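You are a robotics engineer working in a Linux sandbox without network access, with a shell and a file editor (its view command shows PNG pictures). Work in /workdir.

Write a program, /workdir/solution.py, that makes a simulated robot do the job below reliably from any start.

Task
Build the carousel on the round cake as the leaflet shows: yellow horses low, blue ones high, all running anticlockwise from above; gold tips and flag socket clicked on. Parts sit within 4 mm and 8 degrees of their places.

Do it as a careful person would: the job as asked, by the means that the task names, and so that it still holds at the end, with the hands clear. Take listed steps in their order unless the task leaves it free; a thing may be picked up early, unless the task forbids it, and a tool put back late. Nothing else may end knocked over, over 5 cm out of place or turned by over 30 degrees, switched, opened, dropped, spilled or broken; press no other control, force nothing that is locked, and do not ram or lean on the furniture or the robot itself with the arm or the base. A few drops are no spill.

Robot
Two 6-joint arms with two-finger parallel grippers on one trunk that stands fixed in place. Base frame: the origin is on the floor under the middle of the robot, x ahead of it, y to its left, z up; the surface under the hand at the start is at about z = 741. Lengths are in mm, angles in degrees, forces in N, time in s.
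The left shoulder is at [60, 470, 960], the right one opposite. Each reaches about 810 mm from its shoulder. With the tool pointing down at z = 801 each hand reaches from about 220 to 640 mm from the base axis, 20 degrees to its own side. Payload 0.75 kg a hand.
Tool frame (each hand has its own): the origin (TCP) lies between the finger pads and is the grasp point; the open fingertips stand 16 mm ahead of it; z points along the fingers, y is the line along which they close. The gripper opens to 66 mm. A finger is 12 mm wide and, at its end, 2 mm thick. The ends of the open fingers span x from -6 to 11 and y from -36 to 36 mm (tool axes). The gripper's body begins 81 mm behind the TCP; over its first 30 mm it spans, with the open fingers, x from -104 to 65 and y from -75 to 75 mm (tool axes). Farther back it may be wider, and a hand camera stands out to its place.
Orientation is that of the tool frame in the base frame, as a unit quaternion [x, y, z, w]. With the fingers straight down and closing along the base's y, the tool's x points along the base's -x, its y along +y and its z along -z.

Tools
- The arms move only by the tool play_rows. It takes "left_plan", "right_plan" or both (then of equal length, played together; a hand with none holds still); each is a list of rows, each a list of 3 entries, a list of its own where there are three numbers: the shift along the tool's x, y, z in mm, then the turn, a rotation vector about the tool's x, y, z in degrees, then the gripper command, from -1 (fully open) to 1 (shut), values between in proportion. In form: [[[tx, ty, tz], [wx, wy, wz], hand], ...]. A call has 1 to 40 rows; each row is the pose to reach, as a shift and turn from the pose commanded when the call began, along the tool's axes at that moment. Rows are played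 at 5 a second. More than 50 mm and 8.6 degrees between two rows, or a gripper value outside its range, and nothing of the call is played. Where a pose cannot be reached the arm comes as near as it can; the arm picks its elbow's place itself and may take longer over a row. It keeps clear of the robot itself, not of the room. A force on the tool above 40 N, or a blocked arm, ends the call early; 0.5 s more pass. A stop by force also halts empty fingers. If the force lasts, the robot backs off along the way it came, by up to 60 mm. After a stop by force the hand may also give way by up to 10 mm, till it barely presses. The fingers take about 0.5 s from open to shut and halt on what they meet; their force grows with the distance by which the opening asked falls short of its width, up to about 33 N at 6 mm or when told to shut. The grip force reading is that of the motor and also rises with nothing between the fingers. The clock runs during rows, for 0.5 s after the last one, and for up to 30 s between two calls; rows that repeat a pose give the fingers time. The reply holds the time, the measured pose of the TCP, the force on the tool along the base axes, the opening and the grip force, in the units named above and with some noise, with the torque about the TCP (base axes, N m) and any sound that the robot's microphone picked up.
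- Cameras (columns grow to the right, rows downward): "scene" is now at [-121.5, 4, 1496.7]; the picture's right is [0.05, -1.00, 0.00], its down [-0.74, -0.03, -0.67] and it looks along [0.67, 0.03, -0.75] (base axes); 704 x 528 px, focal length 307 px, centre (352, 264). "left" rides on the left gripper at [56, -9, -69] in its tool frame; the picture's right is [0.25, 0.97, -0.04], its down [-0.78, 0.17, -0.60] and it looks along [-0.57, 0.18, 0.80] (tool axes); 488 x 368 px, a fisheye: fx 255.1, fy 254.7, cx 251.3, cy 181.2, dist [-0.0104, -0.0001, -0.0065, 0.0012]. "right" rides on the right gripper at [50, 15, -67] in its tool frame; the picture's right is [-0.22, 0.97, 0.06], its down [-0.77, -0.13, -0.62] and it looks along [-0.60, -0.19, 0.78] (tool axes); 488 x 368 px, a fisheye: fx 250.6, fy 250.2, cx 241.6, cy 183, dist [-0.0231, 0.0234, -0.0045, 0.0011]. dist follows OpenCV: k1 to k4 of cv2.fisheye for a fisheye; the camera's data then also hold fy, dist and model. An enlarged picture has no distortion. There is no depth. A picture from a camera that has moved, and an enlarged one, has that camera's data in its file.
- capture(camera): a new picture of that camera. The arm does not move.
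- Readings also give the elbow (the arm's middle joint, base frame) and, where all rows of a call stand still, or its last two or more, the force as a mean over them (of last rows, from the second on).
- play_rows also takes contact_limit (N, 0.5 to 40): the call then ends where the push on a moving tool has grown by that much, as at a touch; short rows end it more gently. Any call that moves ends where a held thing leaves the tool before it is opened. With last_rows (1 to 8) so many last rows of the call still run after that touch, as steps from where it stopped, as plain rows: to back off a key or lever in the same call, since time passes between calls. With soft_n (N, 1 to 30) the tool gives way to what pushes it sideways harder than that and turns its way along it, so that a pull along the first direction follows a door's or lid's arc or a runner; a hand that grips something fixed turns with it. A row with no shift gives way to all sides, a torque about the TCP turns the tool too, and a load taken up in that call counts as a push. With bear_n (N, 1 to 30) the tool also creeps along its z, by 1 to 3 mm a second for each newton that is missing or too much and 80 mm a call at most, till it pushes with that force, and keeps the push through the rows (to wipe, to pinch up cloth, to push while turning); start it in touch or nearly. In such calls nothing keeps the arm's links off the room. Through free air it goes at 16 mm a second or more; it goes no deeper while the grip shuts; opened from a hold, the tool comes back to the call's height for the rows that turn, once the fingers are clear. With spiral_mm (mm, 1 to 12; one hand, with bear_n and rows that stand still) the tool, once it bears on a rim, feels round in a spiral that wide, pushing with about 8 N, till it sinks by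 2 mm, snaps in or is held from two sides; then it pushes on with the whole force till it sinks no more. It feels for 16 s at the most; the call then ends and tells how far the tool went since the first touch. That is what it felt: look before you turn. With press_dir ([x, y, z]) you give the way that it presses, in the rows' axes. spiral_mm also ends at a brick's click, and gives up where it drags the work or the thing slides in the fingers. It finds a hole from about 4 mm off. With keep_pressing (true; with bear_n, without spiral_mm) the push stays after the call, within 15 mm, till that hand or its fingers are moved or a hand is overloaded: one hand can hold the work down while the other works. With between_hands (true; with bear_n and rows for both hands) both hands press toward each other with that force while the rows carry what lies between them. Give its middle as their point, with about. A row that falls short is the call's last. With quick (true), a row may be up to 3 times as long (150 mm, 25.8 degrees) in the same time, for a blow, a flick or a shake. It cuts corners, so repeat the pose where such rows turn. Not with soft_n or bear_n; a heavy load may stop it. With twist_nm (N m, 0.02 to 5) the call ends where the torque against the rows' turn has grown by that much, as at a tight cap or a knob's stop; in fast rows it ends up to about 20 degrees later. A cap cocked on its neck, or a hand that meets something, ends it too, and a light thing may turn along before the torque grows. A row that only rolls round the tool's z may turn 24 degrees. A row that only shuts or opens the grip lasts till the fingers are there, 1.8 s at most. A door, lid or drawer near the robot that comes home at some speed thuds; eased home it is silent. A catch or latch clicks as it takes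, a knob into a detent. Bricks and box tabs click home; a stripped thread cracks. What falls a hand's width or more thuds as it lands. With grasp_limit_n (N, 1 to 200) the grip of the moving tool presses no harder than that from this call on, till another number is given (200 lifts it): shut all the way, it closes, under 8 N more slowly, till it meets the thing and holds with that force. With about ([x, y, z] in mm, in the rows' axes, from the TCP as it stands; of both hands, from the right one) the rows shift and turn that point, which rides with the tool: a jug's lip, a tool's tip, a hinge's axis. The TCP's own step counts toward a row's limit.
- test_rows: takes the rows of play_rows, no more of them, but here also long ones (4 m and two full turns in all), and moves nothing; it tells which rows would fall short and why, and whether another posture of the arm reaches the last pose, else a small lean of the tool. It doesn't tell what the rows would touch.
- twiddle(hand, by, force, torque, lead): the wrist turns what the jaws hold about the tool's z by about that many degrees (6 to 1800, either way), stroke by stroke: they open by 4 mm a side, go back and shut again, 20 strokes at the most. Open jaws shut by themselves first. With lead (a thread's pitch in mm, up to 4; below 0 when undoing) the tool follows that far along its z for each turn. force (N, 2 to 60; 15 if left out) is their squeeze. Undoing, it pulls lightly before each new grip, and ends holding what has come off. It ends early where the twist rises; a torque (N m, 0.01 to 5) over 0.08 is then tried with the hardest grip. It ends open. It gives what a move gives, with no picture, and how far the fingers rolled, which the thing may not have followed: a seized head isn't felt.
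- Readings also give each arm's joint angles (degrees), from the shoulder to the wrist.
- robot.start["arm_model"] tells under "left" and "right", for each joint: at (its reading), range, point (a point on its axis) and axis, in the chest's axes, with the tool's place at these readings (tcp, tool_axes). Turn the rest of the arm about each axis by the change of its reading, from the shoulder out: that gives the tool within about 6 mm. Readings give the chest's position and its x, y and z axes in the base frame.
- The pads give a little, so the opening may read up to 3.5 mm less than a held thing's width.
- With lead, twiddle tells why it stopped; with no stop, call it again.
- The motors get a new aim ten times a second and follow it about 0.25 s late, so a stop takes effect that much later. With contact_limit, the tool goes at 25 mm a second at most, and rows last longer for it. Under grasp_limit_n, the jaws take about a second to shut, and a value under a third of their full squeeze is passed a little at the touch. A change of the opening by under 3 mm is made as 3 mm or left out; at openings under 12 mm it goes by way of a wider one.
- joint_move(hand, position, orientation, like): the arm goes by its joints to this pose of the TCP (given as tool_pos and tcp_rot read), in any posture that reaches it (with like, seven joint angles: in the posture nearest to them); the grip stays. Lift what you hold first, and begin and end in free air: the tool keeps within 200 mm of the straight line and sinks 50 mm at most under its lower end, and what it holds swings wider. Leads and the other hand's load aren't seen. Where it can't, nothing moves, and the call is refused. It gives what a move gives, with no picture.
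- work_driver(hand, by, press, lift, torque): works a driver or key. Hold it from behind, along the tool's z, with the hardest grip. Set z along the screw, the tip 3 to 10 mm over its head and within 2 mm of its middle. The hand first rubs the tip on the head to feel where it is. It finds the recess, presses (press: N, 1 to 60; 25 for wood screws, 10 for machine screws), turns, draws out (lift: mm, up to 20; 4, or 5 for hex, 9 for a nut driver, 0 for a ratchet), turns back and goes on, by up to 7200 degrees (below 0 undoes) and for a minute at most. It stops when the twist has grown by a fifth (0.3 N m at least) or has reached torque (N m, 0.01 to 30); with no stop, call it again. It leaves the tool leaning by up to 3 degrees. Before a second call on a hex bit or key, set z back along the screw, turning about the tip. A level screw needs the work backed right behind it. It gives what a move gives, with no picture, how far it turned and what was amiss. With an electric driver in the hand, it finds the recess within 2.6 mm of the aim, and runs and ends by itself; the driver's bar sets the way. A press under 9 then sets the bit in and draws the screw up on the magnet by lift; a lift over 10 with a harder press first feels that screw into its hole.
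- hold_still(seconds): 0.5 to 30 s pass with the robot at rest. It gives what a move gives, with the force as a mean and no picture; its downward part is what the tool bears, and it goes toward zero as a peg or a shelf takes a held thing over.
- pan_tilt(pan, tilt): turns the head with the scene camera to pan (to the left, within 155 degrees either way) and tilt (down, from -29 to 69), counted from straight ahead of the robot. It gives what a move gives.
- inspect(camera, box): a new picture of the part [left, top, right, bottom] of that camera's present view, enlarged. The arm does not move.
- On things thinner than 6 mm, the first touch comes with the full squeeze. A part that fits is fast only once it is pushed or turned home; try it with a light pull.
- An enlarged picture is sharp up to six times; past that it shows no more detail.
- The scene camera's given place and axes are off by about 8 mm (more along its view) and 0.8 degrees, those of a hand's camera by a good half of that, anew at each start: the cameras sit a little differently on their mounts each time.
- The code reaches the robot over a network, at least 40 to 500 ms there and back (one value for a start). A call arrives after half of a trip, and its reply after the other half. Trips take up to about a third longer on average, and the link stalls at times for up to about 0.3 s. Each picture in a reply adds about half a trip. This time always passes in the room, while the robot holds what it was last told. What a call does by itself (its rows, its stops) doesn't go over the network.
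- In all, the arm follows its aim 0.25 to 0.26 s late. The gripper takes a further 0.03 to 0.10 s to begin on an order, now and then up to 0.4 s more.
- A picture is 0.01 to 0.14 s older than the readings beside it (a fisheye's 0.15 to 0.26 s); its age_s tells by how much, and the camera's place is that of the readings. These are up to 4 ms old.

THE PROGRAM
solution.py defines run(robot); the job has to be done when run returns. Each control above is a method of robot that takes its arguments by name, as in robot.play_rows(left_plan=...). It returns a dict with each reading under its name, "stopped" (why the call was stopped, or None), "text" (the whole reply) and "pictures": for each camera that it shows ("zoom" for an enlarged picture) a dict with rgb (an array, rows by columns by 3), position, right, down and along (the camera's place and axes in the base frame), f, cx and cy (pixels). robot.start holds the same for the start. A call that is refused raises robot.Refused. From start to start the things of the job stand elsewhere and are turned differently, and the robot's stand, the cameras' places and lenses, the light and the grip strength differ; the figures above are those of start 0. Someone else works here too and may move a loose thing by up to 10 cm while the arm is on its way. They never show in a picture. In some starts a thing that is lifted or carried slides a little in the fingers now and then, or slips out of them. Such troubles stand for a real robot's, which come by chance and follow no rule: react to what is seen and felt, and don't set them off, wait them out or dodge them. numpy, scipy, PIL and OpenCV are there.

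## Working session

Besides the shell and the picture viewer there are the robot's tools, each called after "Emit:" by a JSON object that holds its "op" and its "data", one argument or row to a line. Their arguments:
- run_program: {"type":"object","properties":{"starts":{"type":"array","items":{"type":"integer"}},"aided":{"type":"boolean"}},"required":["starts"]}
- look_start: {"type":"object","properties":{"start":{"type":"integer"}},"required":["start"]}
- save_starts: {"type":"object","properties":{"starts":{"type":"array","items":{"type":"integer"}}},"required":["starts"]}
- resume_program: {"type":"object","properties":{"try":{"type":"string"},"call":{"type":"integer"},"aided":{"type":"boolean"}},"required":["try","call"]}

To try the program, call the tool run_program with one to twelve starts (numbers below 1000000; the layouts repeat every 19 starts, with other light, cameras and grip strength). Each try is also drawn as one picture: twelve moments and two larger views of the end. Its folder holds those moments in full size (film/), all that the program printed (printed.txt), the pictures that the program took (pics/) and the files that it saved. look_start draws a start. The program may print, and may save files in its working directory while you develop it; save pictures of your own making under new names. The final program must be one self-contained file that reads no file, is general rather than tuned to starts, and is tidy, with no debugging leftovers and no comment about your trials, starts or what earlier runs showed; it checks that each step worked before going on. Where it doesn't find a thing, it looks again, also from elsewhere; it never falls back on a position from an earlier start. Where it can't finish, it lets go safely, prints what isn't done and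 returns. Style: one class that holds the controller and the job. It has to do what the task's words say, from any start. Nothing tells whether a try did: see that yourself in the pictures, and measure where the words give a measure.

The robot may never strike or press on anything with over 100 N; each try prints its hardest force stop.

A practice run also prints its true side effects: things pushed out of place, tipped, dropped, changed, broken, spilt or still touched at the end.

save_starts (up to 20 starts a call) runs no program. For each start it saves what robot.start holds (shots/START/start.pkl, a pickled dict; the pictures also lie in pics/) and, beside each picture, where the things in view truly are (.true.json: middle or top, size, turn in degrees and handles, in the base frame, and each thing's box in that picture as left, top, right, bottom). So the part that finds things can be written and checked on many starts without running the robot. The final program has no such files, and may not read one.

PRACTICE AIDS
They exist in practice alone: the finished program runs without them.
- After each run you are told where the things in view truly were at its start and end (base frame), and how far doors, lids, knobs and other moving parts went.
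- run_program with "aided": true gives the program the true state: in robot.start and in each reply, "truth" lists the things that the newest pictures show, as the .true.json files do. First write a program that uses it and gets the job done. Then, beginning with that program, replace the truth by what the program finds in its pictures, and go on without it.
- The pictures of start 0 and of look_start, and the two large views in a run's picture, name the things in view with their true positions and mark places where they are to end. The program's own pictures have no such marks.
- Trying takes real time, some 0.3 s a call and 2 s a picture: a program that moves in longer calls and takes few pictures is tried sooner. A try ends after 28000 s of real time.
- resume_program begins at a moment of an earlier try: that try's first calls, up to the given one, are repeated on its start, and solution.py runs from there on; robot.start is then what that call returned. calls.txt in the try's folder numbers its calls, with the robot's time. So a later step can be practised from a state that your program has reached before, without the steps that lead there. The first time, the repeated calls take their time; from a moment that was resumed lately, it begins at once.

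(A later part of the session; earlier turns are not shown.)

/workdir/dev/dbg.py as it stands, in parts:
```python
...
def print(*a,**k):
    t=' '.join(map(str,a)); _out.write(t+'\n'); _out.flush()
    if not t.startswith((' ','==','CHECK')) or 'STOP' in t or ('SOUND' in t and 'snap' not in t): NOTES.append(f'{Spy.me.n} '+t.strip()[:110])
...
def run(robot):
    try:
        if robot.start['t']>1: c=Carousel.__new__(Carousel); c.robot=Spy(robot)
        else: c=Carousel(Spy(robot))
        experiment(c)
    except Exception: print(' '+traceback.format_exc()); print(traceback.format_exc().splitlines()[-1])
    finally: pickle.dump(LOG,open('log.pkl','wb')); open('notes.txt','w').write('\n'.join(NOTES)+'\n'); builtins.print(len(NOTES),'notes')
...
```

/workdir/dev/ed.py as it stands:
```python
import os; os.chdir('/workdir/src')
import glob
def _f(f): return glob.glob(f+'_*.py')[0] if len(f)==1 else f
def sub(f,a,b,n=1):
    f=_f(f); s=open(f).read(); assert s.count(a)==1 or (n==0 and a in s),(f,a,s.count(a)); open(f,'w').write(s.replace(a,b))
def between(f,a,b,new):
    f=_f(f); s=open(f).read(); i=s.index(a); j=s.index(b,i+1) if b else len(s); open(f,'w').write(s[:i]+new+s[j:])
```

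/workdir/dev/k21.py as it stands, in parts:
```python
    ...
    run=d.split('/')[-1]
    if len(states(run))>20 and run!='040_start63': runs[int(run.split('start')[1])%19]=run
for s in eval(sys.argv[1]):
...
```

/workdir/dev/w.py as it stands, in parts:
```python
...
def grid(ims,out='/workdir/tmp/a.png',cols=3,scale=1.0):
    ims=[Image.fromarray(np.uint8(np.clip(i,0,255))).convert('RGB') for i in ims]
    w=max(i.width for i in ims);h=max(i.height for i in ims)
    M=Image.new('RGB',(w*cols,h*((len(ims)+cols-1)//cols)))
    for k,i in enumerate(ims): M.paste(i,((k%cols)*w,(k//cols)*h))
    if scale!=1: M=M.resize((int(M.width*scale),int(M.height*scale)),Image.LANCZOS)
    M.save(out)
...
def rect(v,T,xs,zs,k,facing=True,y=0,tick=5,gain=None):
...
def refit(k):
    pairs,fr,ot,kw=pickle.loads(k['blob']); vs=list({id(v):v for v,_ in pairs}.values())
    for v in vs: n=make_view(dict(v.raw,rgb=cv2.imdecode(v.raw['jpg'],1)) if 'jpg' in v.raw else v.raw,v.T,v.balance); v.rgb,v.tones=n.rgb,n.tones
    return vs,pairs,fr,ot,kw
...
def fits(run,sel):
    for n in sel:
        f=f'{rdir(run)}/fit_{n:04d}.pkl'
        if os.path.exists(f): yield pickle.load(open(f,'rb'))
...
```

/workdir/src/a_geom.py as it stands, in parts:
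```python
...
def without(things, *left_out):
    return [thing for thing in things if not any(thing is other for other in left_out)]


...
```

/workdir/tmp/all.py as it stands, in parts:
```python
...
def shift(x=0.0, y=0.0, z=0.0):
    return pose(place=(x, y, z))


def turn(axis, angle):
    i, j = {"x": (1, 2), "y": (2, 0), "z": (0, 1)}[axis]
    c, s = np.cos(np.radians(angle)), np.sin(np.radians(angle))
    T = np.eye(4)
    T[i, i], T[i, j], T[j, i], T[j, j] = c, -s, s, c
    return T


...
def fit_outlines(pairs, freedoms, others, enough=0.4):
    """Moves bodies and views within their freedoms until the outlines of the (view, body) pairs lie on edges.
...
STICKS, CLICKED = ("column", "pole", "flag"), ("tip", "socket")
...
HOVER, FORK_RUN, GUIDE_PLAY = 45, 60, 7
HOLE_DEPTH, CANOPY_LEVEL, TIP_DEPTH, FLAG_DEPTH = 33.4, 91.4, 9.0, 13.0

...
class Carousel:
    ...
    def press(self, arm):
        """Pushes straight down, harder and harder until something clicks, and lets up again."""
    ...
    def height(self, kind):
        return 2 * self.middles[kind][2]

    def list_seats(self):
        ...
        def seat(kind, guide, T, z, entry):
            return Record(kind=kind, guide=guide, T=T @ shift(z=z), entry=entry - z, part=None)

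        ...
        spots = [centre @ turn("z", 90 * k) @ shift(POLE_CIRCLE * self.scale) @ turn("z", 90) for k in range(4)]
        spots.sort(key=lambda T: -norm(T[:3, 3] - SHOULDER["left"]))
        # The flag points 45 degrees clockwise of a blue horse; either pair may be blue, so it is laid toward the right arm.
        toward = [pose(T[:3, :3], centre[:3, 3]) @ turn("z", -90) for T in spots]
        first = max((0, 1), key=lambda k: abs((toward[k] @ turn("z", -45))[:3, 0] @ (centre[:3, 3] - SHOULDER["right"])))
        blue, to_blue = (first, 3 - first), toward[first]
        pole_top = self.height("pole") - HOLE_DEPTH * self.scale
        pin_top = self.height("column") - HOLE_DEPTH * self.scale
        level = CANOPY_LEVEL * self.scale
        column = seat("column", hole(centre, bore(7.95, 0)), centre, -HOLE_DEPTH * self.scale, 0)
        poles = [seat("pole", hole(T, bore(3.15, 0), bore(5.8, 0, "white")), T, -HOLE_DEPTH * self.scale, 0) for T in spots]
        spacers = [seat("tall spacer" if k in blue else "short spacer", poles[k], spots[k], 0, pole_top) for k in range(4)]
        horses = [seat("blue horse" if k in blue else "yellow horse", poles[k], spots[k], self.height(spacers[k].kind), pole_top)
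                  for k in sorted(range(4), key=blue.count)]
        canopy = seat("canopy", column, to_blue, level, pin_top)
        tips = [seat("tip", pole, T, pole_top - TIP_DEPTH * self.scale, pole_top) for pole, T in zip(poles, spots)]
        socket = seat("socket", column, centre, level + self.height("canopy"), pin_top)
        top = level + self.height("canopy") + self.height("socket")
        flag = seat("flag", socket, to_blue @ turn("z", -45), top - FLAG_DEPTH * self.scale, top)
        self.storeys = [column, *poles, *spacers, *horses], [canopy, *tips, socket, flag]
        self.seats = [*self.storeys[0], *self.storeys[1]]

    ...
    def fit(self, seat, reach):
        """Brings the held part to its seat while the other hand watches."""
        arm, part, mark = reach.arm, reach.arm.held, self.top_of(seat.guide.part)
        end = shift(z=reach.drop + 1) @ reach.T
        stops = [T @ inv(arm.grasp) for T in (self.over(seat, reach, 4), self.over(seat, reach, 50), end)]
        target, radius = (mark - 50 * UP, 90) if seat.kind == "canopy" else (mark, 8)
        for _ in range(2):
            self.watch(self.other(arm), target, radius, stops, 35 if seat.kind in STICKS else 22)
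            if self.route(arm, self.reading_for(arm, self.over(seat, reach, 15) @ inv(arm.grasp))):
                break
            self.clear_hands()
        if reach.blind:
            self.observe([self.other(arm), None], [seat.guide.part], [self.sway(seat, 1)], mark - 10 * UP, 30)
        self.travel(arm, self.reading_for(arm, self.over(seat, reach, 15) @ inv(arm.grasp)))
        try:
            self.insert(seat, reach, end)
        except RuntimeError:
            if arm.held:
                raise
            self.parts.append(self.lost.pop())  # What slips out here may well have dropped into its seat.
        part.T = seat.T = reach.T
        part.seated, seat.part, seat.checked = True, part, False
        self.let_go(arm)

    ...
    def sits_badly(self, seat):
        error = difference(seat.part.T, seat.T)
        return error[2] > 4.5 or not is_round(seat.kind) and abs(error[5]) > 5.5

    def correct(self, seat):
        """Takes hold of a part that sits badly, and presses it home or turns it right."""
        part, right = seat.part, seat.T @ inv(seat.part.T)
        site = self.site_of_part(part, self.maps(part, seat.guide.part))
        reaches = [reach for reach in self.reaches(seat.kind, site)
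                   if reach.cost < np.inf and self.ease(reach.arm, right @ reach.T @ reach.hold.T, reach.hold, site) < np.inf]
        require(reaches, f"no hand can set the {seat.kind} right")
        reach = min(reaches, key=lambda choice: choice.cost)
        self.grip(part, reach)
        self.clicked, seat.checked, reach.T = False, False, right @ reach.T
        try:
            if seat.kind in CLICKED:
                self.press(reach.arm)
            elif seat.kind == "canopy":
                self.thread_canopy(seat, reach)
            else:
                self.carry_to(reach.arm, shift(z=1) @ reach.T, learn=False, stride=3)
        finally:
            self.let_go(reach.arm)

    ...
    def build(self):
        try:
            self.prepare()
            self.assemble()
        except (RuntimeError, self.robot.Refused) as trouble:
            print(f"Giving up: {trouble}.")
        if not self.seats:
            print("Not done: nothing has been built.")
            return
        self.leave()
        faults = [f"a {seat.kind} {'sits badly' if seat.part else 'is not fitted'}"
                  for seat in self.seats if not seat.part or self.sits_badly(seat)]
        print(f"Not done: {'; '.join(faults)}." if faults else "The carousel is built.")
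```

View /workdir/tmp/a.png

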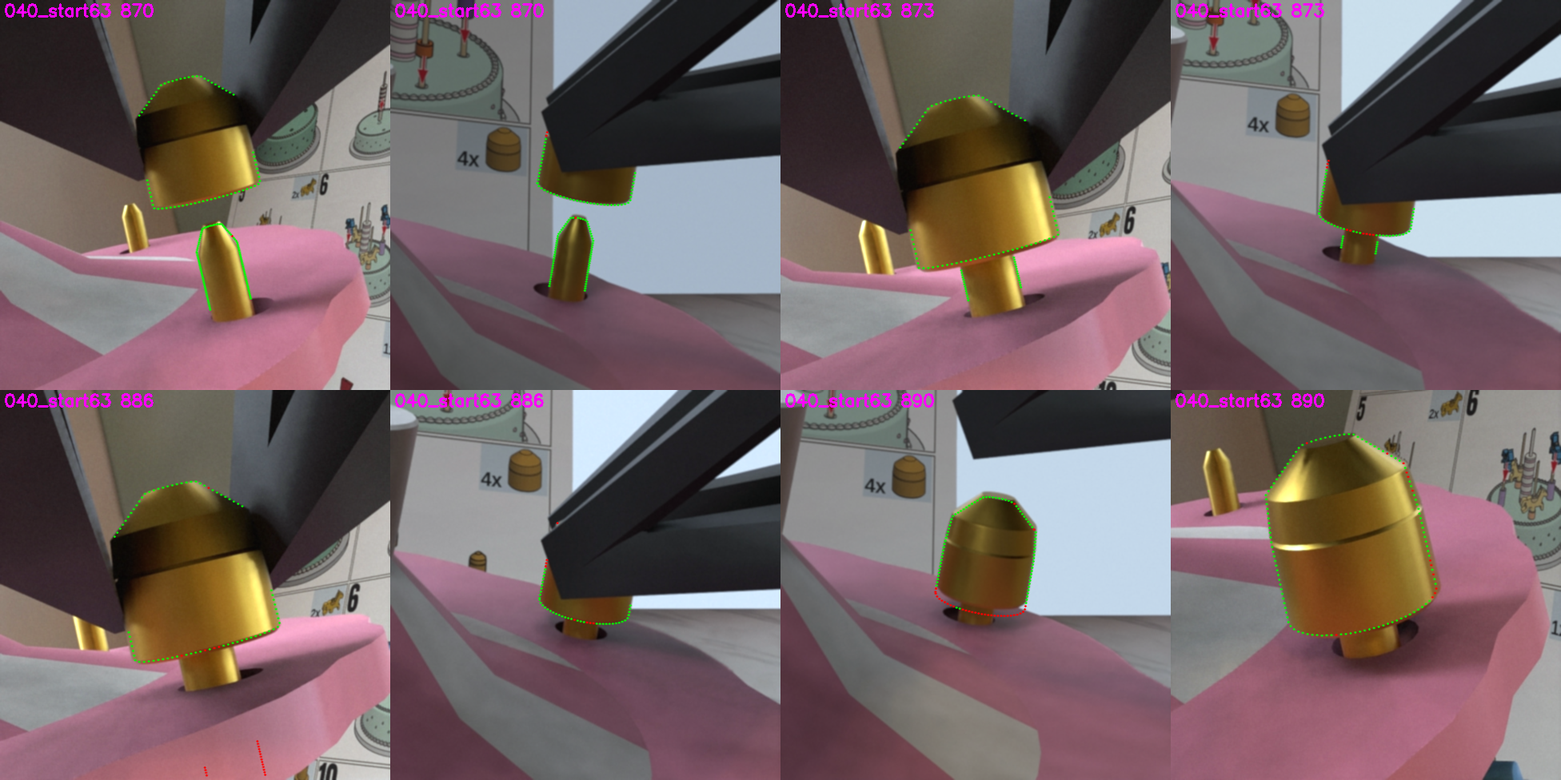

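```bash
cd /workdir/dev; grep -h "slipped\|lose pole" ../runs/0[1-4]*/notes.txt ../runs/0[12]*/printed.txt | sed 's/^[0-9]* //' | cut -c1-45 | sed 's/\[.*//' | sort | uniq -c; ls -d ../runs/0[234]*_start* | wc -l; cat > k24.py <<'EOF'
from w import *
ims=[]
def add(run,n,which,vi,flip=False):
    for k in fits(run,[n]):
        vs,pairs,fr,ot,kw=refit(k); tr=fit_outlines(pairs,fr,ot,**kw)[0]; b=pairs[-1 if which else 0][1]; h=b.pieces[0].points[:,2].max()
        T=b.T@shift(z=h) if which else b.T@turn('x',180)
        im=rect(vs[vi],T,(-7,7),(-16,3),24,tick=2); cv2.putText(im,f'{run[-2:]} {n} {"top" if which else "foot"}',(30,30),0,.6,(255,0,255),2); ims.append(im)
R='040_start63'
add(R,865,1,0); add(R,865,1,1); add(R,419,1,0); add(R,419,1,1); add(R,261,0,1)
add(R,914,1,0); add(R,914,1,1); add(R,453,1,0); add(R,453,1,1); add(R,457,1,0)
grid(ims,cols=5)
EOF
python k24.py
```

```text
      3 blue horse: the blue horse slipped out of the
      4 canopy: the canopy slipped out of the fingers
      4 column: the column slipped out of the fingers
      2 flag: the flag slipped out of the fingers
      5 lose pole 
      4 pole: the pole slipped out of the fingers
      4 short spacer: the short spacer slipped out of
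      2 socket: the socket slipped out of the fingers
      4 tall spacer: the tall spacer slipped out of t
      2 tip: the tip slipped out of the fingers
      5 yellow horse: the yellow horse slipped out of
68
```

View /workdir/tmp/a.png

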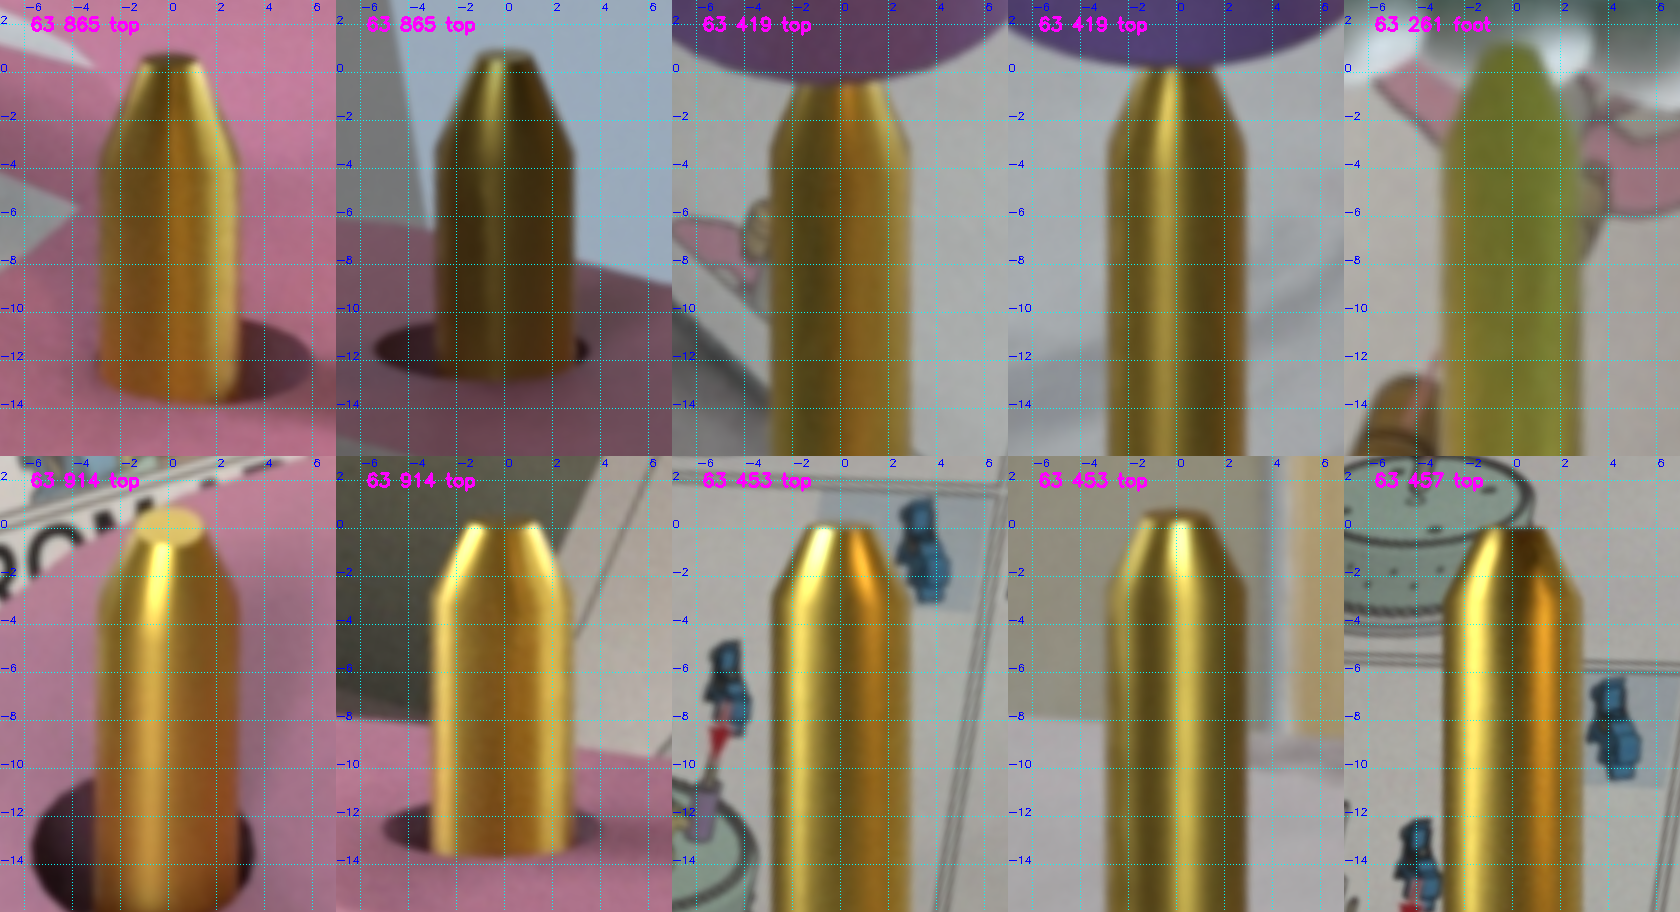

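```bash
cd /workdir/runs; for d in 0[1-4]*_start*; do f=$d/notes.txt; [ -f $f ] || f=$d/printed.txt; n=$(grep -h "slipped" $f | sed 's/^[0-9]* //; s/:.*//' | tr '\n' ','); [ -n "$n" ] && echo "$d $(grep -c . $d/calls.txt) $n $(grep -q 'c.build()\|c.assemble' $d/solution.py && echo whole) $(tail -12 $d/solution.py | grep -qi 'drop' && echo DROPTEST)"; done; for d in 0[1-4]*_start*; do [ $(grep -c . $d/calls.txt) -gt 800 ] && echo $d; done | wc -l; cat ../dev/xd.py; grep -h -A6 "pole slipped" 0[1-4]*/notes.txt | cut -c1-120
```

```text
031_start43 1555 yellow horse, whole 
032_start44 1464 column,pole,tall spacer,short spacer,yellow horse,blue horse,canopy,canopy, whole DROPTEST
032_start50 1249 column,pole,tall spacer,short spacer,yellow horse,blue horse,canopy,tip,socket,flag, whole DROPTEST
032_start51 1274 column,pole,short spacer,tall spacer,yellow horse, whole DROPTEST
032_start52 1267 column,pole,tall spacer,short spacer,yellow horse,blue horse,canopy,tip,socket,flag, whole DROPTEST
54
DROPS=set(KIT)
def _take(c,part,reach):
    c.grip(part,reach); arm=reach.arm
    part.mouth, part.askew, part.mishaps = None, False, 0
    if part.kind in DROPS:
        DROPS.remove(part.kind); print('DROP',part.kind)
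        c.step(arm, shift(z=40) @ arm.T, learn=False)
        c.open_to(arm,arm.hold.width+5); c.open_to(arm,0)
    c.step(arm, shift(z=HOVER) @ arm.T, learn=False)
Carousel.take=_take
def experiment(c):
    c.build(); judge(c); print('DONE',sum(bool(s.part) for s in c.seats),c.reply['t'])
209 pole: the pole slipped out of the fingers
410 DROP tall spacer
413 lose tall spacer [546. 245. 800.] play
414 tall spacer: the tall spacer slipped out of the fingers
419 spot tall spacer [546. 246. 758.] up 1.0 like 0.85 q 1.00 merit 1.40
497 DROP short spacer
500 lose short spacer [ 400. -230.  798.] play
--
182 pole: the pole slipped out of the fingers
396 DROP tall spacer
399 lose tall spacer [461. 271. 803.] play
400 tall spacer: the tall spacer slipped out of the fingers
405 spot tall spacer [460. 270. 761.] up 1.0 like 0.84 q 1.00 merit 1.39
452 DROP short spacer
455 lose short spacer [468. 408. 801.] play
--
186 pole: the pole slipped out of the fingers
383 DROP short spacer
386 lose short spacer [475. 308. 805.] play
387 short spacer: the short spacer slipped out of the fingers
392 spot short spacer [474. 309. 765.] up 1.0 like 0.81 q 0.97 merit 1.35
429 short spacer: the right arm found no free way
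455 short spacer: the short spacer stuck on its way down
--
187 pole: the pole slipped out of the fingers
394 DROP tall spacer
397 lose tall spacer [535. 241. 804.] play
398 tall spacer: the tall spacer slipped out of the fingers
403 spot tall spacer [535. 240. 763.] up 1.0 like 0.86 q 1.00 merit 1.41
481 DROP short spacer
484 lose short spacer [ 337. -375.  803.] play
```

```bash
cd /workdir/dev; python - <<'EOF'
import glob,re,collections,numpy as np
Z=collections.defaultdict(list)
for f in glob.glob('/workdir/runs/03[1345]_*/debug.txt')+glob.glob('/workdir/runs/040*/debug.txt'):
    for l in open(f):
        m=re.match(r'== \d+ (.*?) (left|right)',l)
        if m: kind=m[1]
        if l.startswith('  end'): Z[kind].append(float(l.split('[')[1].split()[2]))
        m=re.match(r'(  rev|BAD) (.*?) \[',l)
        if m: Z['rev '+m[2]].append(float(l.split('[')[1].split()[2]))
for k,v in Z.items(): print(k,len(v),np.median(v).round(1),sorted(v)[-6:])
EOF
cat > e1.py <<'EOF'
from ed import *
sub('f','HOLE_DEPTH, CANOPY_LEVEL, TIP_DEPTH, FLAG_DEPTH = 33.4, 91.4, 9.0, 13.0','HOLE_DEPTH, CANOPY_LEVEL, TIP_DEPTH, SOCKET_DEPTH, FLAG_DEPTH = 33.4, 91.4, 8.2, 11.0, 15.2')
sub('p','''        level = CANOPY_LEVEL * self.scale
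''','')
sub('p','to_blue, level, pin_top)','to_blue, CANOPY_LEVEL * self.scale, pin_top)')
sub('p','''centre, level + self.height("canopy"), pin_top)
        top = level + self.height("canopy") + self.height("socket")
''','''centre, pin_top - SOCKET_DEPTH * self.scale, pin_top)
        top = pin_top - socket.entry + self.height("socket")
''')
sub('q','''        part.seated, seat.part, seat.checked = True, part, False
''','''        part.seated, seat.part, seat.checked, seat.is_fast = True, part, False, self.clicked or seat.kind not in CLICKED
''')
sub('q','''                self.press(reach.arm)
''','''                self.press(reach.arm)
                seat.is_fast |= self.clicked
''')
between('q','''        faults = [f"a {seat''',None,'''        fitted = [seat for seat in self.seats if seat.part]
        faults = ([f"a {seat.kind} is not fitted" for seat in without(self.seats, *fitted)]
                  + [f"a {seat.kind} sits badly" for seat in fitted if self.sits_badly(seat)]
                  + [f"a {seat.kind} has not clicked on" for seat in fitted if not seat.is_fast])
        print(f"Not done: {'; '.join(faults)}." if faults else "The carousel is built.")
''')
EOF
python e1.py; grep -n "def without" -A3 ../src/a_geom.py; cat ../src/z_run.py
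```

```text
column 40 -0.5 [0.2, 0.3, 0.5, 0.5, 0.8, 0.8]
pole 162 0.3 [0.9, 1.0, 1.1, 1.1, 1.2, 1.3]
tall spacer 79 0.3 [1.1, 1.4, 1.6, 1.6, 1.8, 2.1]
short spacer 79 0.2 [0.8, 0.8, 0.8, 0.9, 1.0, 1.0]
yellow horse 77 0.8 [2.1, 2.2, 2.2, 2.4, 2.6, 2.7]
blue horse 76 0.8 [1.6, 1.7, 1.8, 1.9, 1.9, 2.0]
rev column 59 0.1 [4.0, 4.0, 4.2, 4.2, 4.3, 4.7]
rev pole 236 0.3 [1.0, 1.2, 1.2, 1.2, 1.3, 1.3]
rev tall spacer 118 -0.3 [0.2, 0.2, 0.3, 0.3, 0.4, 2.4]
rev short spacer 118 -0.1 [0.3, 0.4, 0.4, 0.5, 0.5, 0.9]
rev yellow horse 142 0.9 [1.3, 1.3, 1.4, 1.4, 1.5, 1.5]
rev blue horse 142 0.9 [1.4, 1.4, 1.4, 1.4, 1.5, 1.6]
canopy 42 0.0 [1.2, 2.3, 11.9, 12.1, 13.2, 14.7]
tip 152 0.8 [3.7, 3.7, 3.8, 3.8, 4.3, 4.3]
socket 38 1.8 [2.2, 2.2, 2.2, 2.2, 2.3, 2.8]
flag 41 -0.4 [0.4, 0.4, 0.4, 0.5, 2.4, 2.8]
rev canopy 38 0.0 [0.3, 0.4, 0.4, 0.6, 0.6, 0.7]
rev tip 152 1.0 [3.9, 4.0, 4.1, 4.3, 4.6, 5.0]
rev socket 38 2.2 [2.4, 2.4, 2.5, 2.5, 2.7, 2.7]
rev flag 38 -0.3 [0.1, 0.1, 0.2, 0.4, 0.4, 0.5]
20:def without(things, *left_out):
21-    return [thing for thing in things if not any(thing is other for other in left_out)]
22-
23-

def run(robot):
    Carousel(robot).build()
```

```bash
cd /workdir; ls; wc -l src/*.py; cat dev/mk.sh; cat dev/xa.py; cat dev/rep.sh
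```

```text
__pycache__
dev
pics
runs
shots
solution.py
src
start0
tmp
   165 src/a_geom.py
   164 src/b_pics.py
   107 src/c_shapes.py
   221 src/d_fit.py
    56 src/e_room.py
    54 src/f_holds.py
   283 src/m_ctl.py
   106 src/n_travel.py
   251 src/o_survey.py
   188 src/p_plan.py
   466 src/q_work.py
     3 src/z_run.py
  2064 total
#!/bin/sh
cd /workdir; cat src/[a-y]_*.py dev/dbg.py dev/$1.py > solution.py; python -m py_compile solution.py
def experiment(c):
    c.build(); judge(c); print('DONE',sum(bool(s.part) for s in c.seats),c.reply['t'])
cd /workdir/runs; date
for d in $1_start*; do echo "--- $d"; cut -c1-110 $d/notes.txt | uniq -f1 | head -${2:-25}; [ -z "$3" ] || grep JUDGE $d/debug.txt | python -c "
import sys,re
for l in sys.stdin:
    o=[]
    for p in l.split('JUDGE')[1].split('|'):
        if not p.strip(): continue
        w=p.split(); d={x[0]:float(x[1:]) for x in w[1:]}
        if w[0] in('flag','cano','tip','sock') or d['t']>3 or abs(d.get('y',0))>3 or (d['r']>20 and abs(d['a'])>2): o.append(p.strip())
    print('   J',len(l.split('|')),' | '.join(o))"; done
```

```bash
cd /workdir; cat src/q_work.py
```

```text
    # ------------------------------------------------------------ taking a part and putting it down

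    def settle(self, arm, T, tolerance):
        """Steps toward the pose T, which is that of the held part if there is one, until it is near enough."""
        grasp = arm.grasp if arm.held else np.eye(4)
        for _ in range(5):
            self.step(arm, T @ inv(grasp))
            if norm(difference(T, arm.T @ grasp)[:3] / tolerance) < 1:
                break

    def carry_to(self, arm, T, **options):
        self.step(arm, T @ inv(arm.grasp), **options)

    def in_hand(self, arm, slack):
        """How the held part may be off between the pads; if it slides, it does so downward."""
        pivot = shift(*(arm.T @ PAD)[:3, 3]) @ frame(UP, np.cross(arm.T[:3, 1], UP))
        return freedom([arm.held], pivot, (1.2 * min(slack, 1.5), 0.4, 1.2 * slack), (1.2, 2.5 * slack, 1.2))

    def look_at_part(self, arm, part):
        """Measures a part from close by, and makes sure that no other pose explains the picture better."""
        quality = self.observe([arm], [part], [self.looseness(part)], self.points_of(part), 10)[0, 0]
        if quality < 0.7 and not part.seated:
            self.parts = without(self.parts, part)
            rivals = self.spot(self.shoot(arm, self.points_of(part), 70), part.kind, True)
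            rivals = [rival for rival in rivals if rival.quality > quality + 0.1
                      and (rival.T[:3, 2] @ part.T[:3, 2] < 0.98 or norm(self.middle(rival) - self.middle(part)) > 4)]
            if quality < 0.5 or rivals:
                self.lose(part)
                self.adopt(rivals, 1)
                raise RuntimeError(f"the {part.kind} is not where it was seen")
            self.parts.append(part)

    def look_in_hand(self, arm):
        """Measures how the part sits between the pads; False if it cannot be made out."""
        part, grasp, fits = arm.held, arm.grasp, [(0.55, arm.grasp)]
        for slack in (1, 3, 8):
            quality = self.observe([arm], [part], [self.in_hand(arm, slack)], self.points_of(part), 8 * slack)[0, 0]
            fits.append((quality - (slack - 1) / 70, arm.grasp))
            arm.grasp, part.T = grasp, arm.T @ grasp
            if quality > (0.8 if self.height(part.kind) > 100 else 0.55):
                break
        quality, arm.grasp = max(fits, key=lambda fit: fit[0])
        part.T = arm.T @ arm.grasp
        return quality > 0.55

    def grip(self, part, reach):
        """Comes down on the part, looking twice, and closes the fingers on it."""
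        arm, hold, part.T = reach.arm, reach.hold, reach.T
        arm.hold = self.last_hold = hold
        self.open_to(arm, max(50, hold.width + 10))
        self.travel(arm, self.reading_for(arm, shift(z=HOVER) @ part.T @ hold.T))
        self.look_at_part(arm, part)
        self.open_to(arm, hold.width + 10)
        self.step(arm, shift(z=25) @ part.T @ hold.T)
        self.step(arm, shift(z=6) @ part.T @ hold.T)
        self.look_at_part(arm, part)
        self.settle(arm, part.T @ hold.T, (1.2, 1.2, 1.5))
        self.open_to(arm, 0, grasp_limit_n=SQUEEZE.get(part.kind, 22))
        if arm.opening < 1 or abs(arm.opening + 1.6 - hold.width) > max(3, hold.width / 8):
            self.open_to(arm, hold.width + 10)
            if not part.seated:
                self.lose(part)
            raise RuntimeError(f"the fingers did not close on the {part.kind}")
        arm.held, arm.grasp, arm.least_opening = part, inv(arm.T) @ part.T, max(1, arm.opening - 4)
        arm.grasp[1, 3] -= (arm.grasp @ hold.T @ PAD)[1, 3]

    def take(self, part, reach):
        self.grip(part, reach)
        part.mouth, part.askew, part.mishaps, part.origin = None, False, 0, nudged(part.T, -reach.arm.bias)
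        self.step(reach.arm, shift(z=HOVER) @ reach.arm.T, learn=False)

    def let_go(self, arm):
        arm.held = None
        self.open_to(arm, arm.hold.width + 10)
        self.withdraw(arm)

    @staticmethod
    def slide(arm, hold):
        """How far the held part is from a hold; up to 1, that changes little for the hand."""
        return norm(difference(arm.grasp @ hold.T @ PAD, PAD) / [4, 4, 4, 6, 6, 6])

    def present_hold(self, arm):
        """The hold as it was planned or, if the part has slid far in the fingers, as it is."""
        return arm.hold if self.slide(arm, arm.hold) < 1 else Record(T=inv(arm.grasp), width=arm.hold.width, cost=0)

    def put_down(self, arm, at_seat):
        """Sets the held part down: best on a spot from which it can go on to its seat, at worst where it was taken."""
        part, hold, best = arm.held, self.present_hold(arm), Record(cost=np.inf)
        for site in self.stages(part, at_seat)[0]:
            reach = self.best_reach(arm, hold, site)
            reach.cost += min(site.onward, 200) + getattr(reach, "drop", 0)
            best = min(best, reach, key=lambda choice: choice.cost)
        if best.cost == np.inf:
            site = self.site_of_part(self.new_part(part.kind, part.origin), self.maps(part))
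            site.poses = [part.origin]
            best = self.best_reach(arm, hold, site)
        require(best.cost < np.inf, f"there is no free spot for the {part.kind}")
        T = shift(z=best.drop) @ best.T
        self.travel(arm, self.reading_for(arm, shift(z=30) @ T @ inv(arm.grasp)))
        self.look_in_hand(arm)
        self.settle(arm, shift(z=24) @ T, (1, 1, 5))
        self.carry_to(arm, shift(z=8) @ T, learn=False, stride=4)
        self.carry_to(arm, shift(z=-1.5) @ T, learn=False, stride=3)
        part.T = shift(*(part.T - T)[:2, 3]) @ best.T
        self.let_go(arm)

    # ------------------------------------------------------------ fitting a part

    def top_of(self, part):
        return apply(part.T, UP * max(piece.points[:, 2].max() for piece in part.pieces))

    def sway(self, seat, slack):
        """How a seat's guide may be off. One that is nearly all covered stays as it was last seen."""
        guide = seat.guide.part
        capped = any(arm.held and norm(arm.held.T[:3, 3] + 5 * UP - self.top_of(guide)) < 6 for arm in self.arms)
        scope = 0.15 if seat.kind == "canopy" else 0.3 if capped and seat.kind in CLICKED else 1
        tall = self.top_of(guide)[2] > self.cake.T[2, 3] + 20
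        lean, lift = (1.0, slack ** 2) if tall else (0.2, 1)
        return freedom([guide], shift(*guide.T[:2, 3], self.cake.T[2, 3] - 15),
                       0.4 * scope * np.array([1, 1, lift]), (lean * scope, lean * scope, 0))

    def look_at_joint(self, seat, reach):
        """Measures the held part and its guide. Gives the part's foot as seen from the guide's top."""
        arm, part, guide = reach.arm, reach.arm.held, seat.guide.part
        eyes = [arm, self.other(arm)] + [None] * (reach.blind or seat.kind in ("column", "pole", "canopy"))
        is_pole, last_seen = seat.kind == "pole", guide.T
        for slack in (1, 3, 8) if is_pole else (1, 3):
            points = np.r_[[self.top_of(guide) - 10 * UP], self.points_of(part)[self.skins[part.kind][:, 2] < 55]]
            seen, guide_seen = self.observe(eyes, [part, guide], [self.in_hand(arm, slack), self.sway(seat, slack)], points, 10 * slack) > 0.55
            if norm((self.top_of(guide) - seat.T[:3, 3])[:2]) > GUIDE_PLAY:
                guide.T = last_seen
                break
            is_sure = seen[1] and seen.sum() > 1 or slack > 1 and seen[is_pole:].any()
            if is_sure and (guide_seen.any() or part.T[2, 3] < self.top_of(guide)[2]):
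                require(self.slide(arm, reach.hold) < 2.5, f"the {part.kind} has slid in the fingers")
                return part.T[:3, 3] - self.top_of(guide)
        raise RuntimeError(f"the {part.kind} could not be made out over its place")

    def over(self, seat, reach, gap):
        """The pose of the held part with its foot so far above its guide's top: upright, as far as the arm allows."""
        arm, upright = reach.arm, pose(reach.T[:3, :3], self.top_of(seat.guide.part) + gap * UP)
        as_planned = difference(upright @ reach.hold.T, upright @ inv(arm.grasp)) * [0, 0, 0, 1, 1, 1]
        leaning = [nudged(upright, as_planned * share) for share in np.linspace(0, 1, 5)]
        return next((T for T in leaning if joint_room(joints_for(arm.hand, T @ inv(arm.grasp))) > 0), leaning[-1])

    def near_over(self, seat, reach, gap):
        """Like over, but a slight lean is left as it is, since turning the hand unsettles the arm."""
        goal = self.over(seat, reach, gap)
        lean = difference(reach.arm.held.T, goal) * [0, 0, 0, 1, 1, 1]
        allowed = 2 if self.height(seat.kind) < 38 or seat.kind == "flag" else 0.6
        return nudged(goal, lean * allowed / max(norm(lean), allowed))

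    def engage(self, seat, reach):
        """Lines the part up with its guide and lowers it until it has entered; a tight fit only has to be centred.

        After two misses it tries a little to the side."""
        arm, misses, waits, lowered = reach.arm, 0, 0, False
        while misses < 6 and waits < 10:
            aim = circle(1.3 * (misses > 1), 0, 90 * misses)
            offset = self.look_at_joint(seat, reach) - aim
            aside, gap = norm(offset[:2]), offset[2]
            if seat.kind in CLICKED and (self.clicked or aside < 4 and gap < -1.5 or lowered and aside < 1.3):
                return
            if aside < 2 and gap < -3.2 or aside < 4.5 and gap < -4.5:
                return
            if lowered and (gap > -1.5 or aside > 2):
                self.carry_to(arm, self.near_over(seat, reach, 8), learn=False)
                misses, waits, lowered = misses + 1, 0, False
                continue
            lowered = lowered or aside < 0.7 + 0.07 * waits and gap < 7.5
            if lowered:
                self.carry_to(arm, shift(*aim) @ self.near_over(seat, reach, -6.5), learn=False, stride=3)
            else:
                self.settle(arm, shift(*aim) @ self.near_over(seat, reach, 4.5), (0.7, 0.7, 5))
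            waits += 1
        raise RuntimeError(f"the {seat.kind} would not go in")

    def lower(self, arm, start, end):
        """Slides the held part down its guide, a stretch at a time, as long as it follows; a long arm lags more."""
        lag = max(8, norm(end[:3, 3] - SHOULDER[arm.hand]) / 50)
        for share in np.linspace(0, 1, int(abs(start - end)[2, 3] / 25) + 2)[1:]:
            goal = nudged(start, difference(end, start) * share)
            self.carry_to(arm, goal, learn=False, stride=4)
            require((arm.held.T - goal)[2, 3] < lag, f"the {arm.held.kind} stuck on its way down")

    def thread_canopy(self, seat, reach):
        """Brings the canopy's holes over the tops of the poles, however these lean, and lowers it on to them.

        If a pole catches beside its hole, the canopy is stirred round until the pole has found it."""
        arm, tops = reach.arm, np.array([self.top_of(other.part) for other in self.seats if other.kind == "pole"])
        level = pose(reach.T[:3, :3], [*reach.T[:2, 3], tops[:, 2].mean()])

        def placed(x):
            return nudged(level, np.r_[x[:2], 0, 0, 0, x[2]])

        best = least_squares(lambda x: np.r_[cdist(tops, apply(placed(x), RINGS * self.scale)).min(1) ** 2, x[:2]], np.zeros(3)).x
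        self.lower(arm, arm.held.T, shift(z=8) @ placed(best))
        self.look_at_joint(seat, reach)
        self.settle(arm, shift(z=4) @ placed(best), (1, 1, 3))
        down = shift(z=-8) @ placed(best) @ inv(arm.grasp)
        for offsets in [[], *(circle(radius, 1, range(0, 361, 60)) for radius in (2, 3, 4))]:
            for offset in [*offsets, (0, 0, 0)]:
                self.step(arm, shift(*offset) @ down, learn=False, stride=3)
            self.look_at_joint(seat, reach)
            if apply(arm.held.T, RINGS * self.scale)[:, 2].max() < level[2, 3] - 3:
                self.step(arm, shift(z=9 + (reach.T - level)[2, 3]) @ down, learn=False, stride=3)
                return

    def watch(self, arm, target, radius, tool_poses=(), dip=22):
        """Takes a free hand to where it sees the target."""
        post = self.lookout(arm, target, radius, tool_poses, dip)
        if post is None or self.route(arm, post) is None:
            self.clear_hands()
            post = self.lookout(arm, target, radius, tool_poses, dip)
        require(post is not None, f"the {arm.hand} hand found no place to look from")
        self.open_to(arm, 66)
        self.travel(arm, post)

    def insert(self, seat, reach, end):
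        arm, self.clicked = reach.arm, False
        self.engage(seat, reach)
        if seat.kind in CLICKED:
            self.press(arm)
            require(self.clicked or self.look_at_joint(seat, reach)[2] < -1.5, f"the {seat.kind} did not click on")
        elif seat.kind == "canopy":
            self.thread_canopy(seat, reach)
        else:
            self.lower(arm, self.over(seat, reach, -6.5), end)

    def fit(self, seat, reach):
        """Brings the held part to its seat while the other hand watches."""
        arm, part, mark = reach.arm, reach.arm.held, self.top_of(seat.guide.part)
        end = shift(z=reach.drop + 1) @ reach.T
        stops = [T @ inv(arm.grasp) for T in (self.over(seat, reach, 4), self.over(seat, reach, 50), end)]
        target, radius = (mark - 50 * UP, 90) if seat.kind == "canopy" else (mark, 8)
        for _ in range(2):
            self.watch(self.other(arm), target, radius, stops, 35 if seat.kind in STICKS else 22)
            if self.route(arm, self.reading_for(arm, self.over(seat, reach, 15) @ inv(arm.grasp))):
                break
            self.clear_hands()
        if reach.blind:
            self.observe([self.other(arm), None], [seat.guide.part], [self.sway(seat, 1)], mark - 10 * UP, 30)
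        self.travel(arm, self.reading_for(arm, self.over(seat, reach, 15) @ inv(arm.grasp)))
        try:
            self.insert(seat, reach, end)
        except RuntimeError:
            if arm.held:
                raise
            self.parts.append(self.lost.pop())  # What slips out here may well have dropped into its seat.
        part.T = seat.T = reach.T
        part.seated, seat.part, seat.checked, seat.is_fast = True, part, False, self.clicked or seat.kind not in CLICKED
        self.let_go(arm)

    # ------------------------------------------------------------ checking

    def check_seat(self, seat):
        """Measures a part that was just fitted, if need be from other places. If it is not there, the seat is empty."""
        part = seat.part
        for slack in (1, 2, 6):
            part.T = seat.T
            eyes = self.arms + [None] * (slack > 1)
            if self.observe(eyes, [part], [self.looseness(part, slack)], self.points_of(part), 8 * slack).max() > 0.6:
                seat.checked = True
                return
            if slack == 1:
                self.clear_hands()
                for arm in self.arms:
                    self.watch(arm, self.middle(part), 15)
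        seat.part = None
        self.lose(part)
        raise RuntimeError(f"the {seat.kind} is not in its place")

    def review(self, seats):
        """Measures the parts in these seats, with the head and the free hands."""
        parts = [seat.part for seat in seats]
        eyes = [arm for arm in self.arms if not arm.held]
        for arm in eyes:
            self.watch(arm, self.cake.T[:3, 3] + 40 * UP, 110)
        self.observe([*eyes, None], parts, [self.looseness(part) for part in parts], np.concatenate(list(map(self.points_of, parts))), 5)
        self.clear_hands()

    def sits_badly(self, seat):
        error = difference(seat.part.T, seat.T)
        return error[2] > 4.5 or not is_round(seat.kind) and abs(error[5]) > 5.5

    def correct(self, seat):
        """Takes hold of a part that sits badly, and presses it home or turns it right."""
        part, right = seat.part, seat.T @ inv(seat.part.T)
        site = self.site_of_part(part, self.maps(part, seat.guide.part))
        reaches = [reach for reach in self.reaches(seat.kind, site)
                   if reach.cost < np.inf and self.ease(reach.arm, right @ reach.T @ reach.hold.T, reach.hold, site) < np.inf]
        require(reaches, f"no hand can set the {seat.kind} right")
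        reach = min(reaches, key=lambda choice: choice.cost)
        self.grip(part, reach)
        self.clicked, seat.checked, reach.T = False, False, right @ reach.T
        try:
            if seat.kind in CLICKED:
                self.press(reach.arm)
                seat.is_fast |= self.clicked
            elif seat.kind == "canopy":
                self.thread_canopy(seat, reach)
            else:
                self.carry_to(reach.arm, shift(z=1) @ reach.T, learn=False, stride=3)
        finally:
            self.let_go(reach.arm)

    @staticmethod
    def fork_at(fork, T, distance=0):
        """The tool's pose for a fork round a horse at the pose T, drawn back by a distance."""
        return shift(*apply(T, fork.point) - distance * unit(fork.T[:3, 2] * [1, 1, 0])) @ fork.T

    def choose_fork(self, seat):
        """The roomiest way to set the open fingers round the nose or the tail of a horse under the canopy."""
        horse, roof = seat.part, [other.part for other in self.storeys[1] if other.part]
        site = Record(maps=Record(palm=self.space(roof), fingers=self.space([*roof, horse], True)), rise=0)
        beyond = seat.T @ turn("z", -7 * np.sign(difference(horse.T, seat.T)[5]))
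        rim, best = roof[0].pieces[0].points[:, 0].max(), Record(cost=np.inf)
        for arm, (point, azimuth, tilt) in product(self.arms, HORSE_FORKS):
            fork = Record(arm=arm, point=np.multiply(point, self.scale), width=13, cost=abs(wrapped(azimuth, 180)) / 8,
                          T=tool_at(0, 0, bearing(horse.T[:, 0]) + azimuth, tilt, 7))
            for T in self.fork_at(fork, horse.T), self.fork_at(fork, beyond), self.fork_at(fork, horse.T, FORK_RUN):
                points = apply(inv(roof[0].T) @ T, np.r_[arm.palm_skin, self.finger_points(fork.width + 10)])
                gap = np.maximum(norm(points[:, :2], axis=1) - rim, -points[:, 2]).min()
                fork.cost += self.ease(arm, T, fork, site) + 8 / gap if gap > 3 else np.inf
            best = min(best, fork, key=lambda choice: choice.cost)
        require(best.cost < np.inf, f"no hand can turn the {seat.kind}")
        return best

    def turn_horse(self, seat):
        """Pushes one end of a horse under the canopy across, bit by bit, until the horse runs true."""
        fork = self.choose_fork(seat)
        arm, horse = fork.arm, seat.part

        def look():
            seen = self.observe([arm, None], [horse], [self.looseness(horse)], self.points_of(horse), 10)[0, 0] > 0.6
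            require(seen, f"the {seat.kind} could not be made out")
            return abs(difference(horse.T, seat.T)[5])

        self.open_to(arm, fork.width + 10)
        self.travel(arm, self.reading_for(arm, self.fork_at(fork, horse.T, FORK_RUN)))
        try:
            for distance in (35, 16, 0):
                stroke = 7 + look() / 2
                self.settle(arm, self.fork_at(fork, horse.T, distance), 1.5)
            start = arm.T
            for _ in range(10):
                if look() < 3.5 or norm((arm.T - start)[:2, 3]) > stroke:
                    break
                self.step(arm, shift(*1.8 * unit((seat.T - horse.T)[:2, 0] * fork.point[0])) @ arm.T, learn=False, stride=1)
            self.settle(arm, self.fork_at(fork, horse.T), 1.5)
        finally:
            self.step(arm, self.fork_at(fork, horse.T, FORK_RUN), learn=False)
        look()

    # ------------------------------------------------------------ the job

    def advance(self, seat):
        """Takes a part and fits it, or puts it down where it can be taken in a better way."""
        if not any(arm.held for arm in self.arms):
            self.survey()
            if self.missing(seat.kind):
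                self.search(seat.kind)
            self.take(*self.choose(seat))
        arm = next(arm for arm in self.arms if arm.held)
        seen, site = self.look_in_hand(arm), self.site_of_seat(seat)
        reach = self.best_reach(arm, self.present_hold(arm), site)
        patience = 1 + seen * (4 if seat.kind in STICKS else 2)
        if reach.cost < np.inf and arm.held.mishaps < patience:
            arm.held.mishaps += 1
            self.fit(seat, reach)
        else:
            self.put_down(arm, self.costs(seat.kind, [site])[0])

    def fill(self, seat):
        """Works on a seat until its part is seen to sit well. A part that stays a little off is left so."""
        self.setbacks = corrections = 0
        for _ in range(24):
            try:
                if seat.part and not seat.checked:
                    self.check_seat(seat)
                if seat.part and (corrections == 3 or not self.sits_badly(seat)):
                    return
                for arm in self.arms:
                    if arm.held:
                        self.look_in_hand(arm)
                self.clear_hands()
                self.follow_cake()
                if seat.part:
                    corrections += 1
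                    is_covered = "horse" in seat.kind and self.storeys[1][0].part
                    (self.turn_horse if is_covered else self.correct)(seat)
                    continue
                self.advance(seat)
            except (RuntimeError, self.robot.Refused) as trouble:
                print(f"{seat.kind}: {trouble}")
                self.setbacks += 1
                self.last_hold.cost += 2
                if self.setbacks == 9:
                    break
        raise RuntimeError(f"the {seat.kind} could not be fitted")

    def inspect_and_mend(self, seats):
        """Looks over what has been built and sets right what is out of true, until a look finds no fault."""
        for attempt in range(3):
            self.setbacks = attempt
            try:
                self.clear_hands()
                self.follow_cake()
                self.review(seats)
            except (RuntimeError, self.robot.Refused) as trouble:
                print(f"review: {trouble}")
                continue
            if not any(map(self.sits_badly, seats)):
                return
            for seat in seats:
                self.fill(seat)

    def prepare(self):
        for _ in range(3):
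            try:
                self.calibrate()
                self.build_models()
                self.find_boards()
                self.list_seats()
                return
            except (RuntimeError, self.robot.Refused) as trouble:
                print(f"looking round: {trouble}")
        raise RuntimeError("the table could not be made out")

    def assemble(self):
        """Builds and looks over both storeys; the horses are looked over twice, since pressing on the poles may turn them."""
        horses = [seat for seat in self.seats if "horse" in seat.kind]
        for storey, also in zip(self.storeys, ([], horses)):
            for seat in storey:
                self.fill(seat)
            self.inspect_and_mend(storey + also)

    def leave(self):
        """Puts down what is still held and takes the hands away."""
        for _ in range(3):
            try:
                self.clear_hands()
                for arm in self.arms:
                    if arm.held:
                        self.put_down(arm, 0)
                        self.clear_hands()
                return
            except (RuntimeError, self.robot.Refused) as trouble:
                print(f"leaving: {trouble}")

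    def build(self):
        try:
            self.prepare()
            self.assemble()
        except (RuntimeError, self.robot.Refused) as trouble:
            print(f"Giving up: {trouble}.")
        if not self.seats:
            print("Not done: nothing has been built.")
            return
        self.leave()
        fitted = [seat for seat in self.seats if seat.part]
        faults = ([f"a {seat.kind} is not fitted" for seat in without(self.seats, *fitted)]
                  + [f"a {seat.kind} sits badly" for seat in fitted if self.sits_badly(seat)]
                  + [f"a {seat.kind} has not clicked on" for seat in fitted if not seat.is_fast])
        print(f"Not done: {'; '.join(faults)}." if faults else "The carousel is built.")
```

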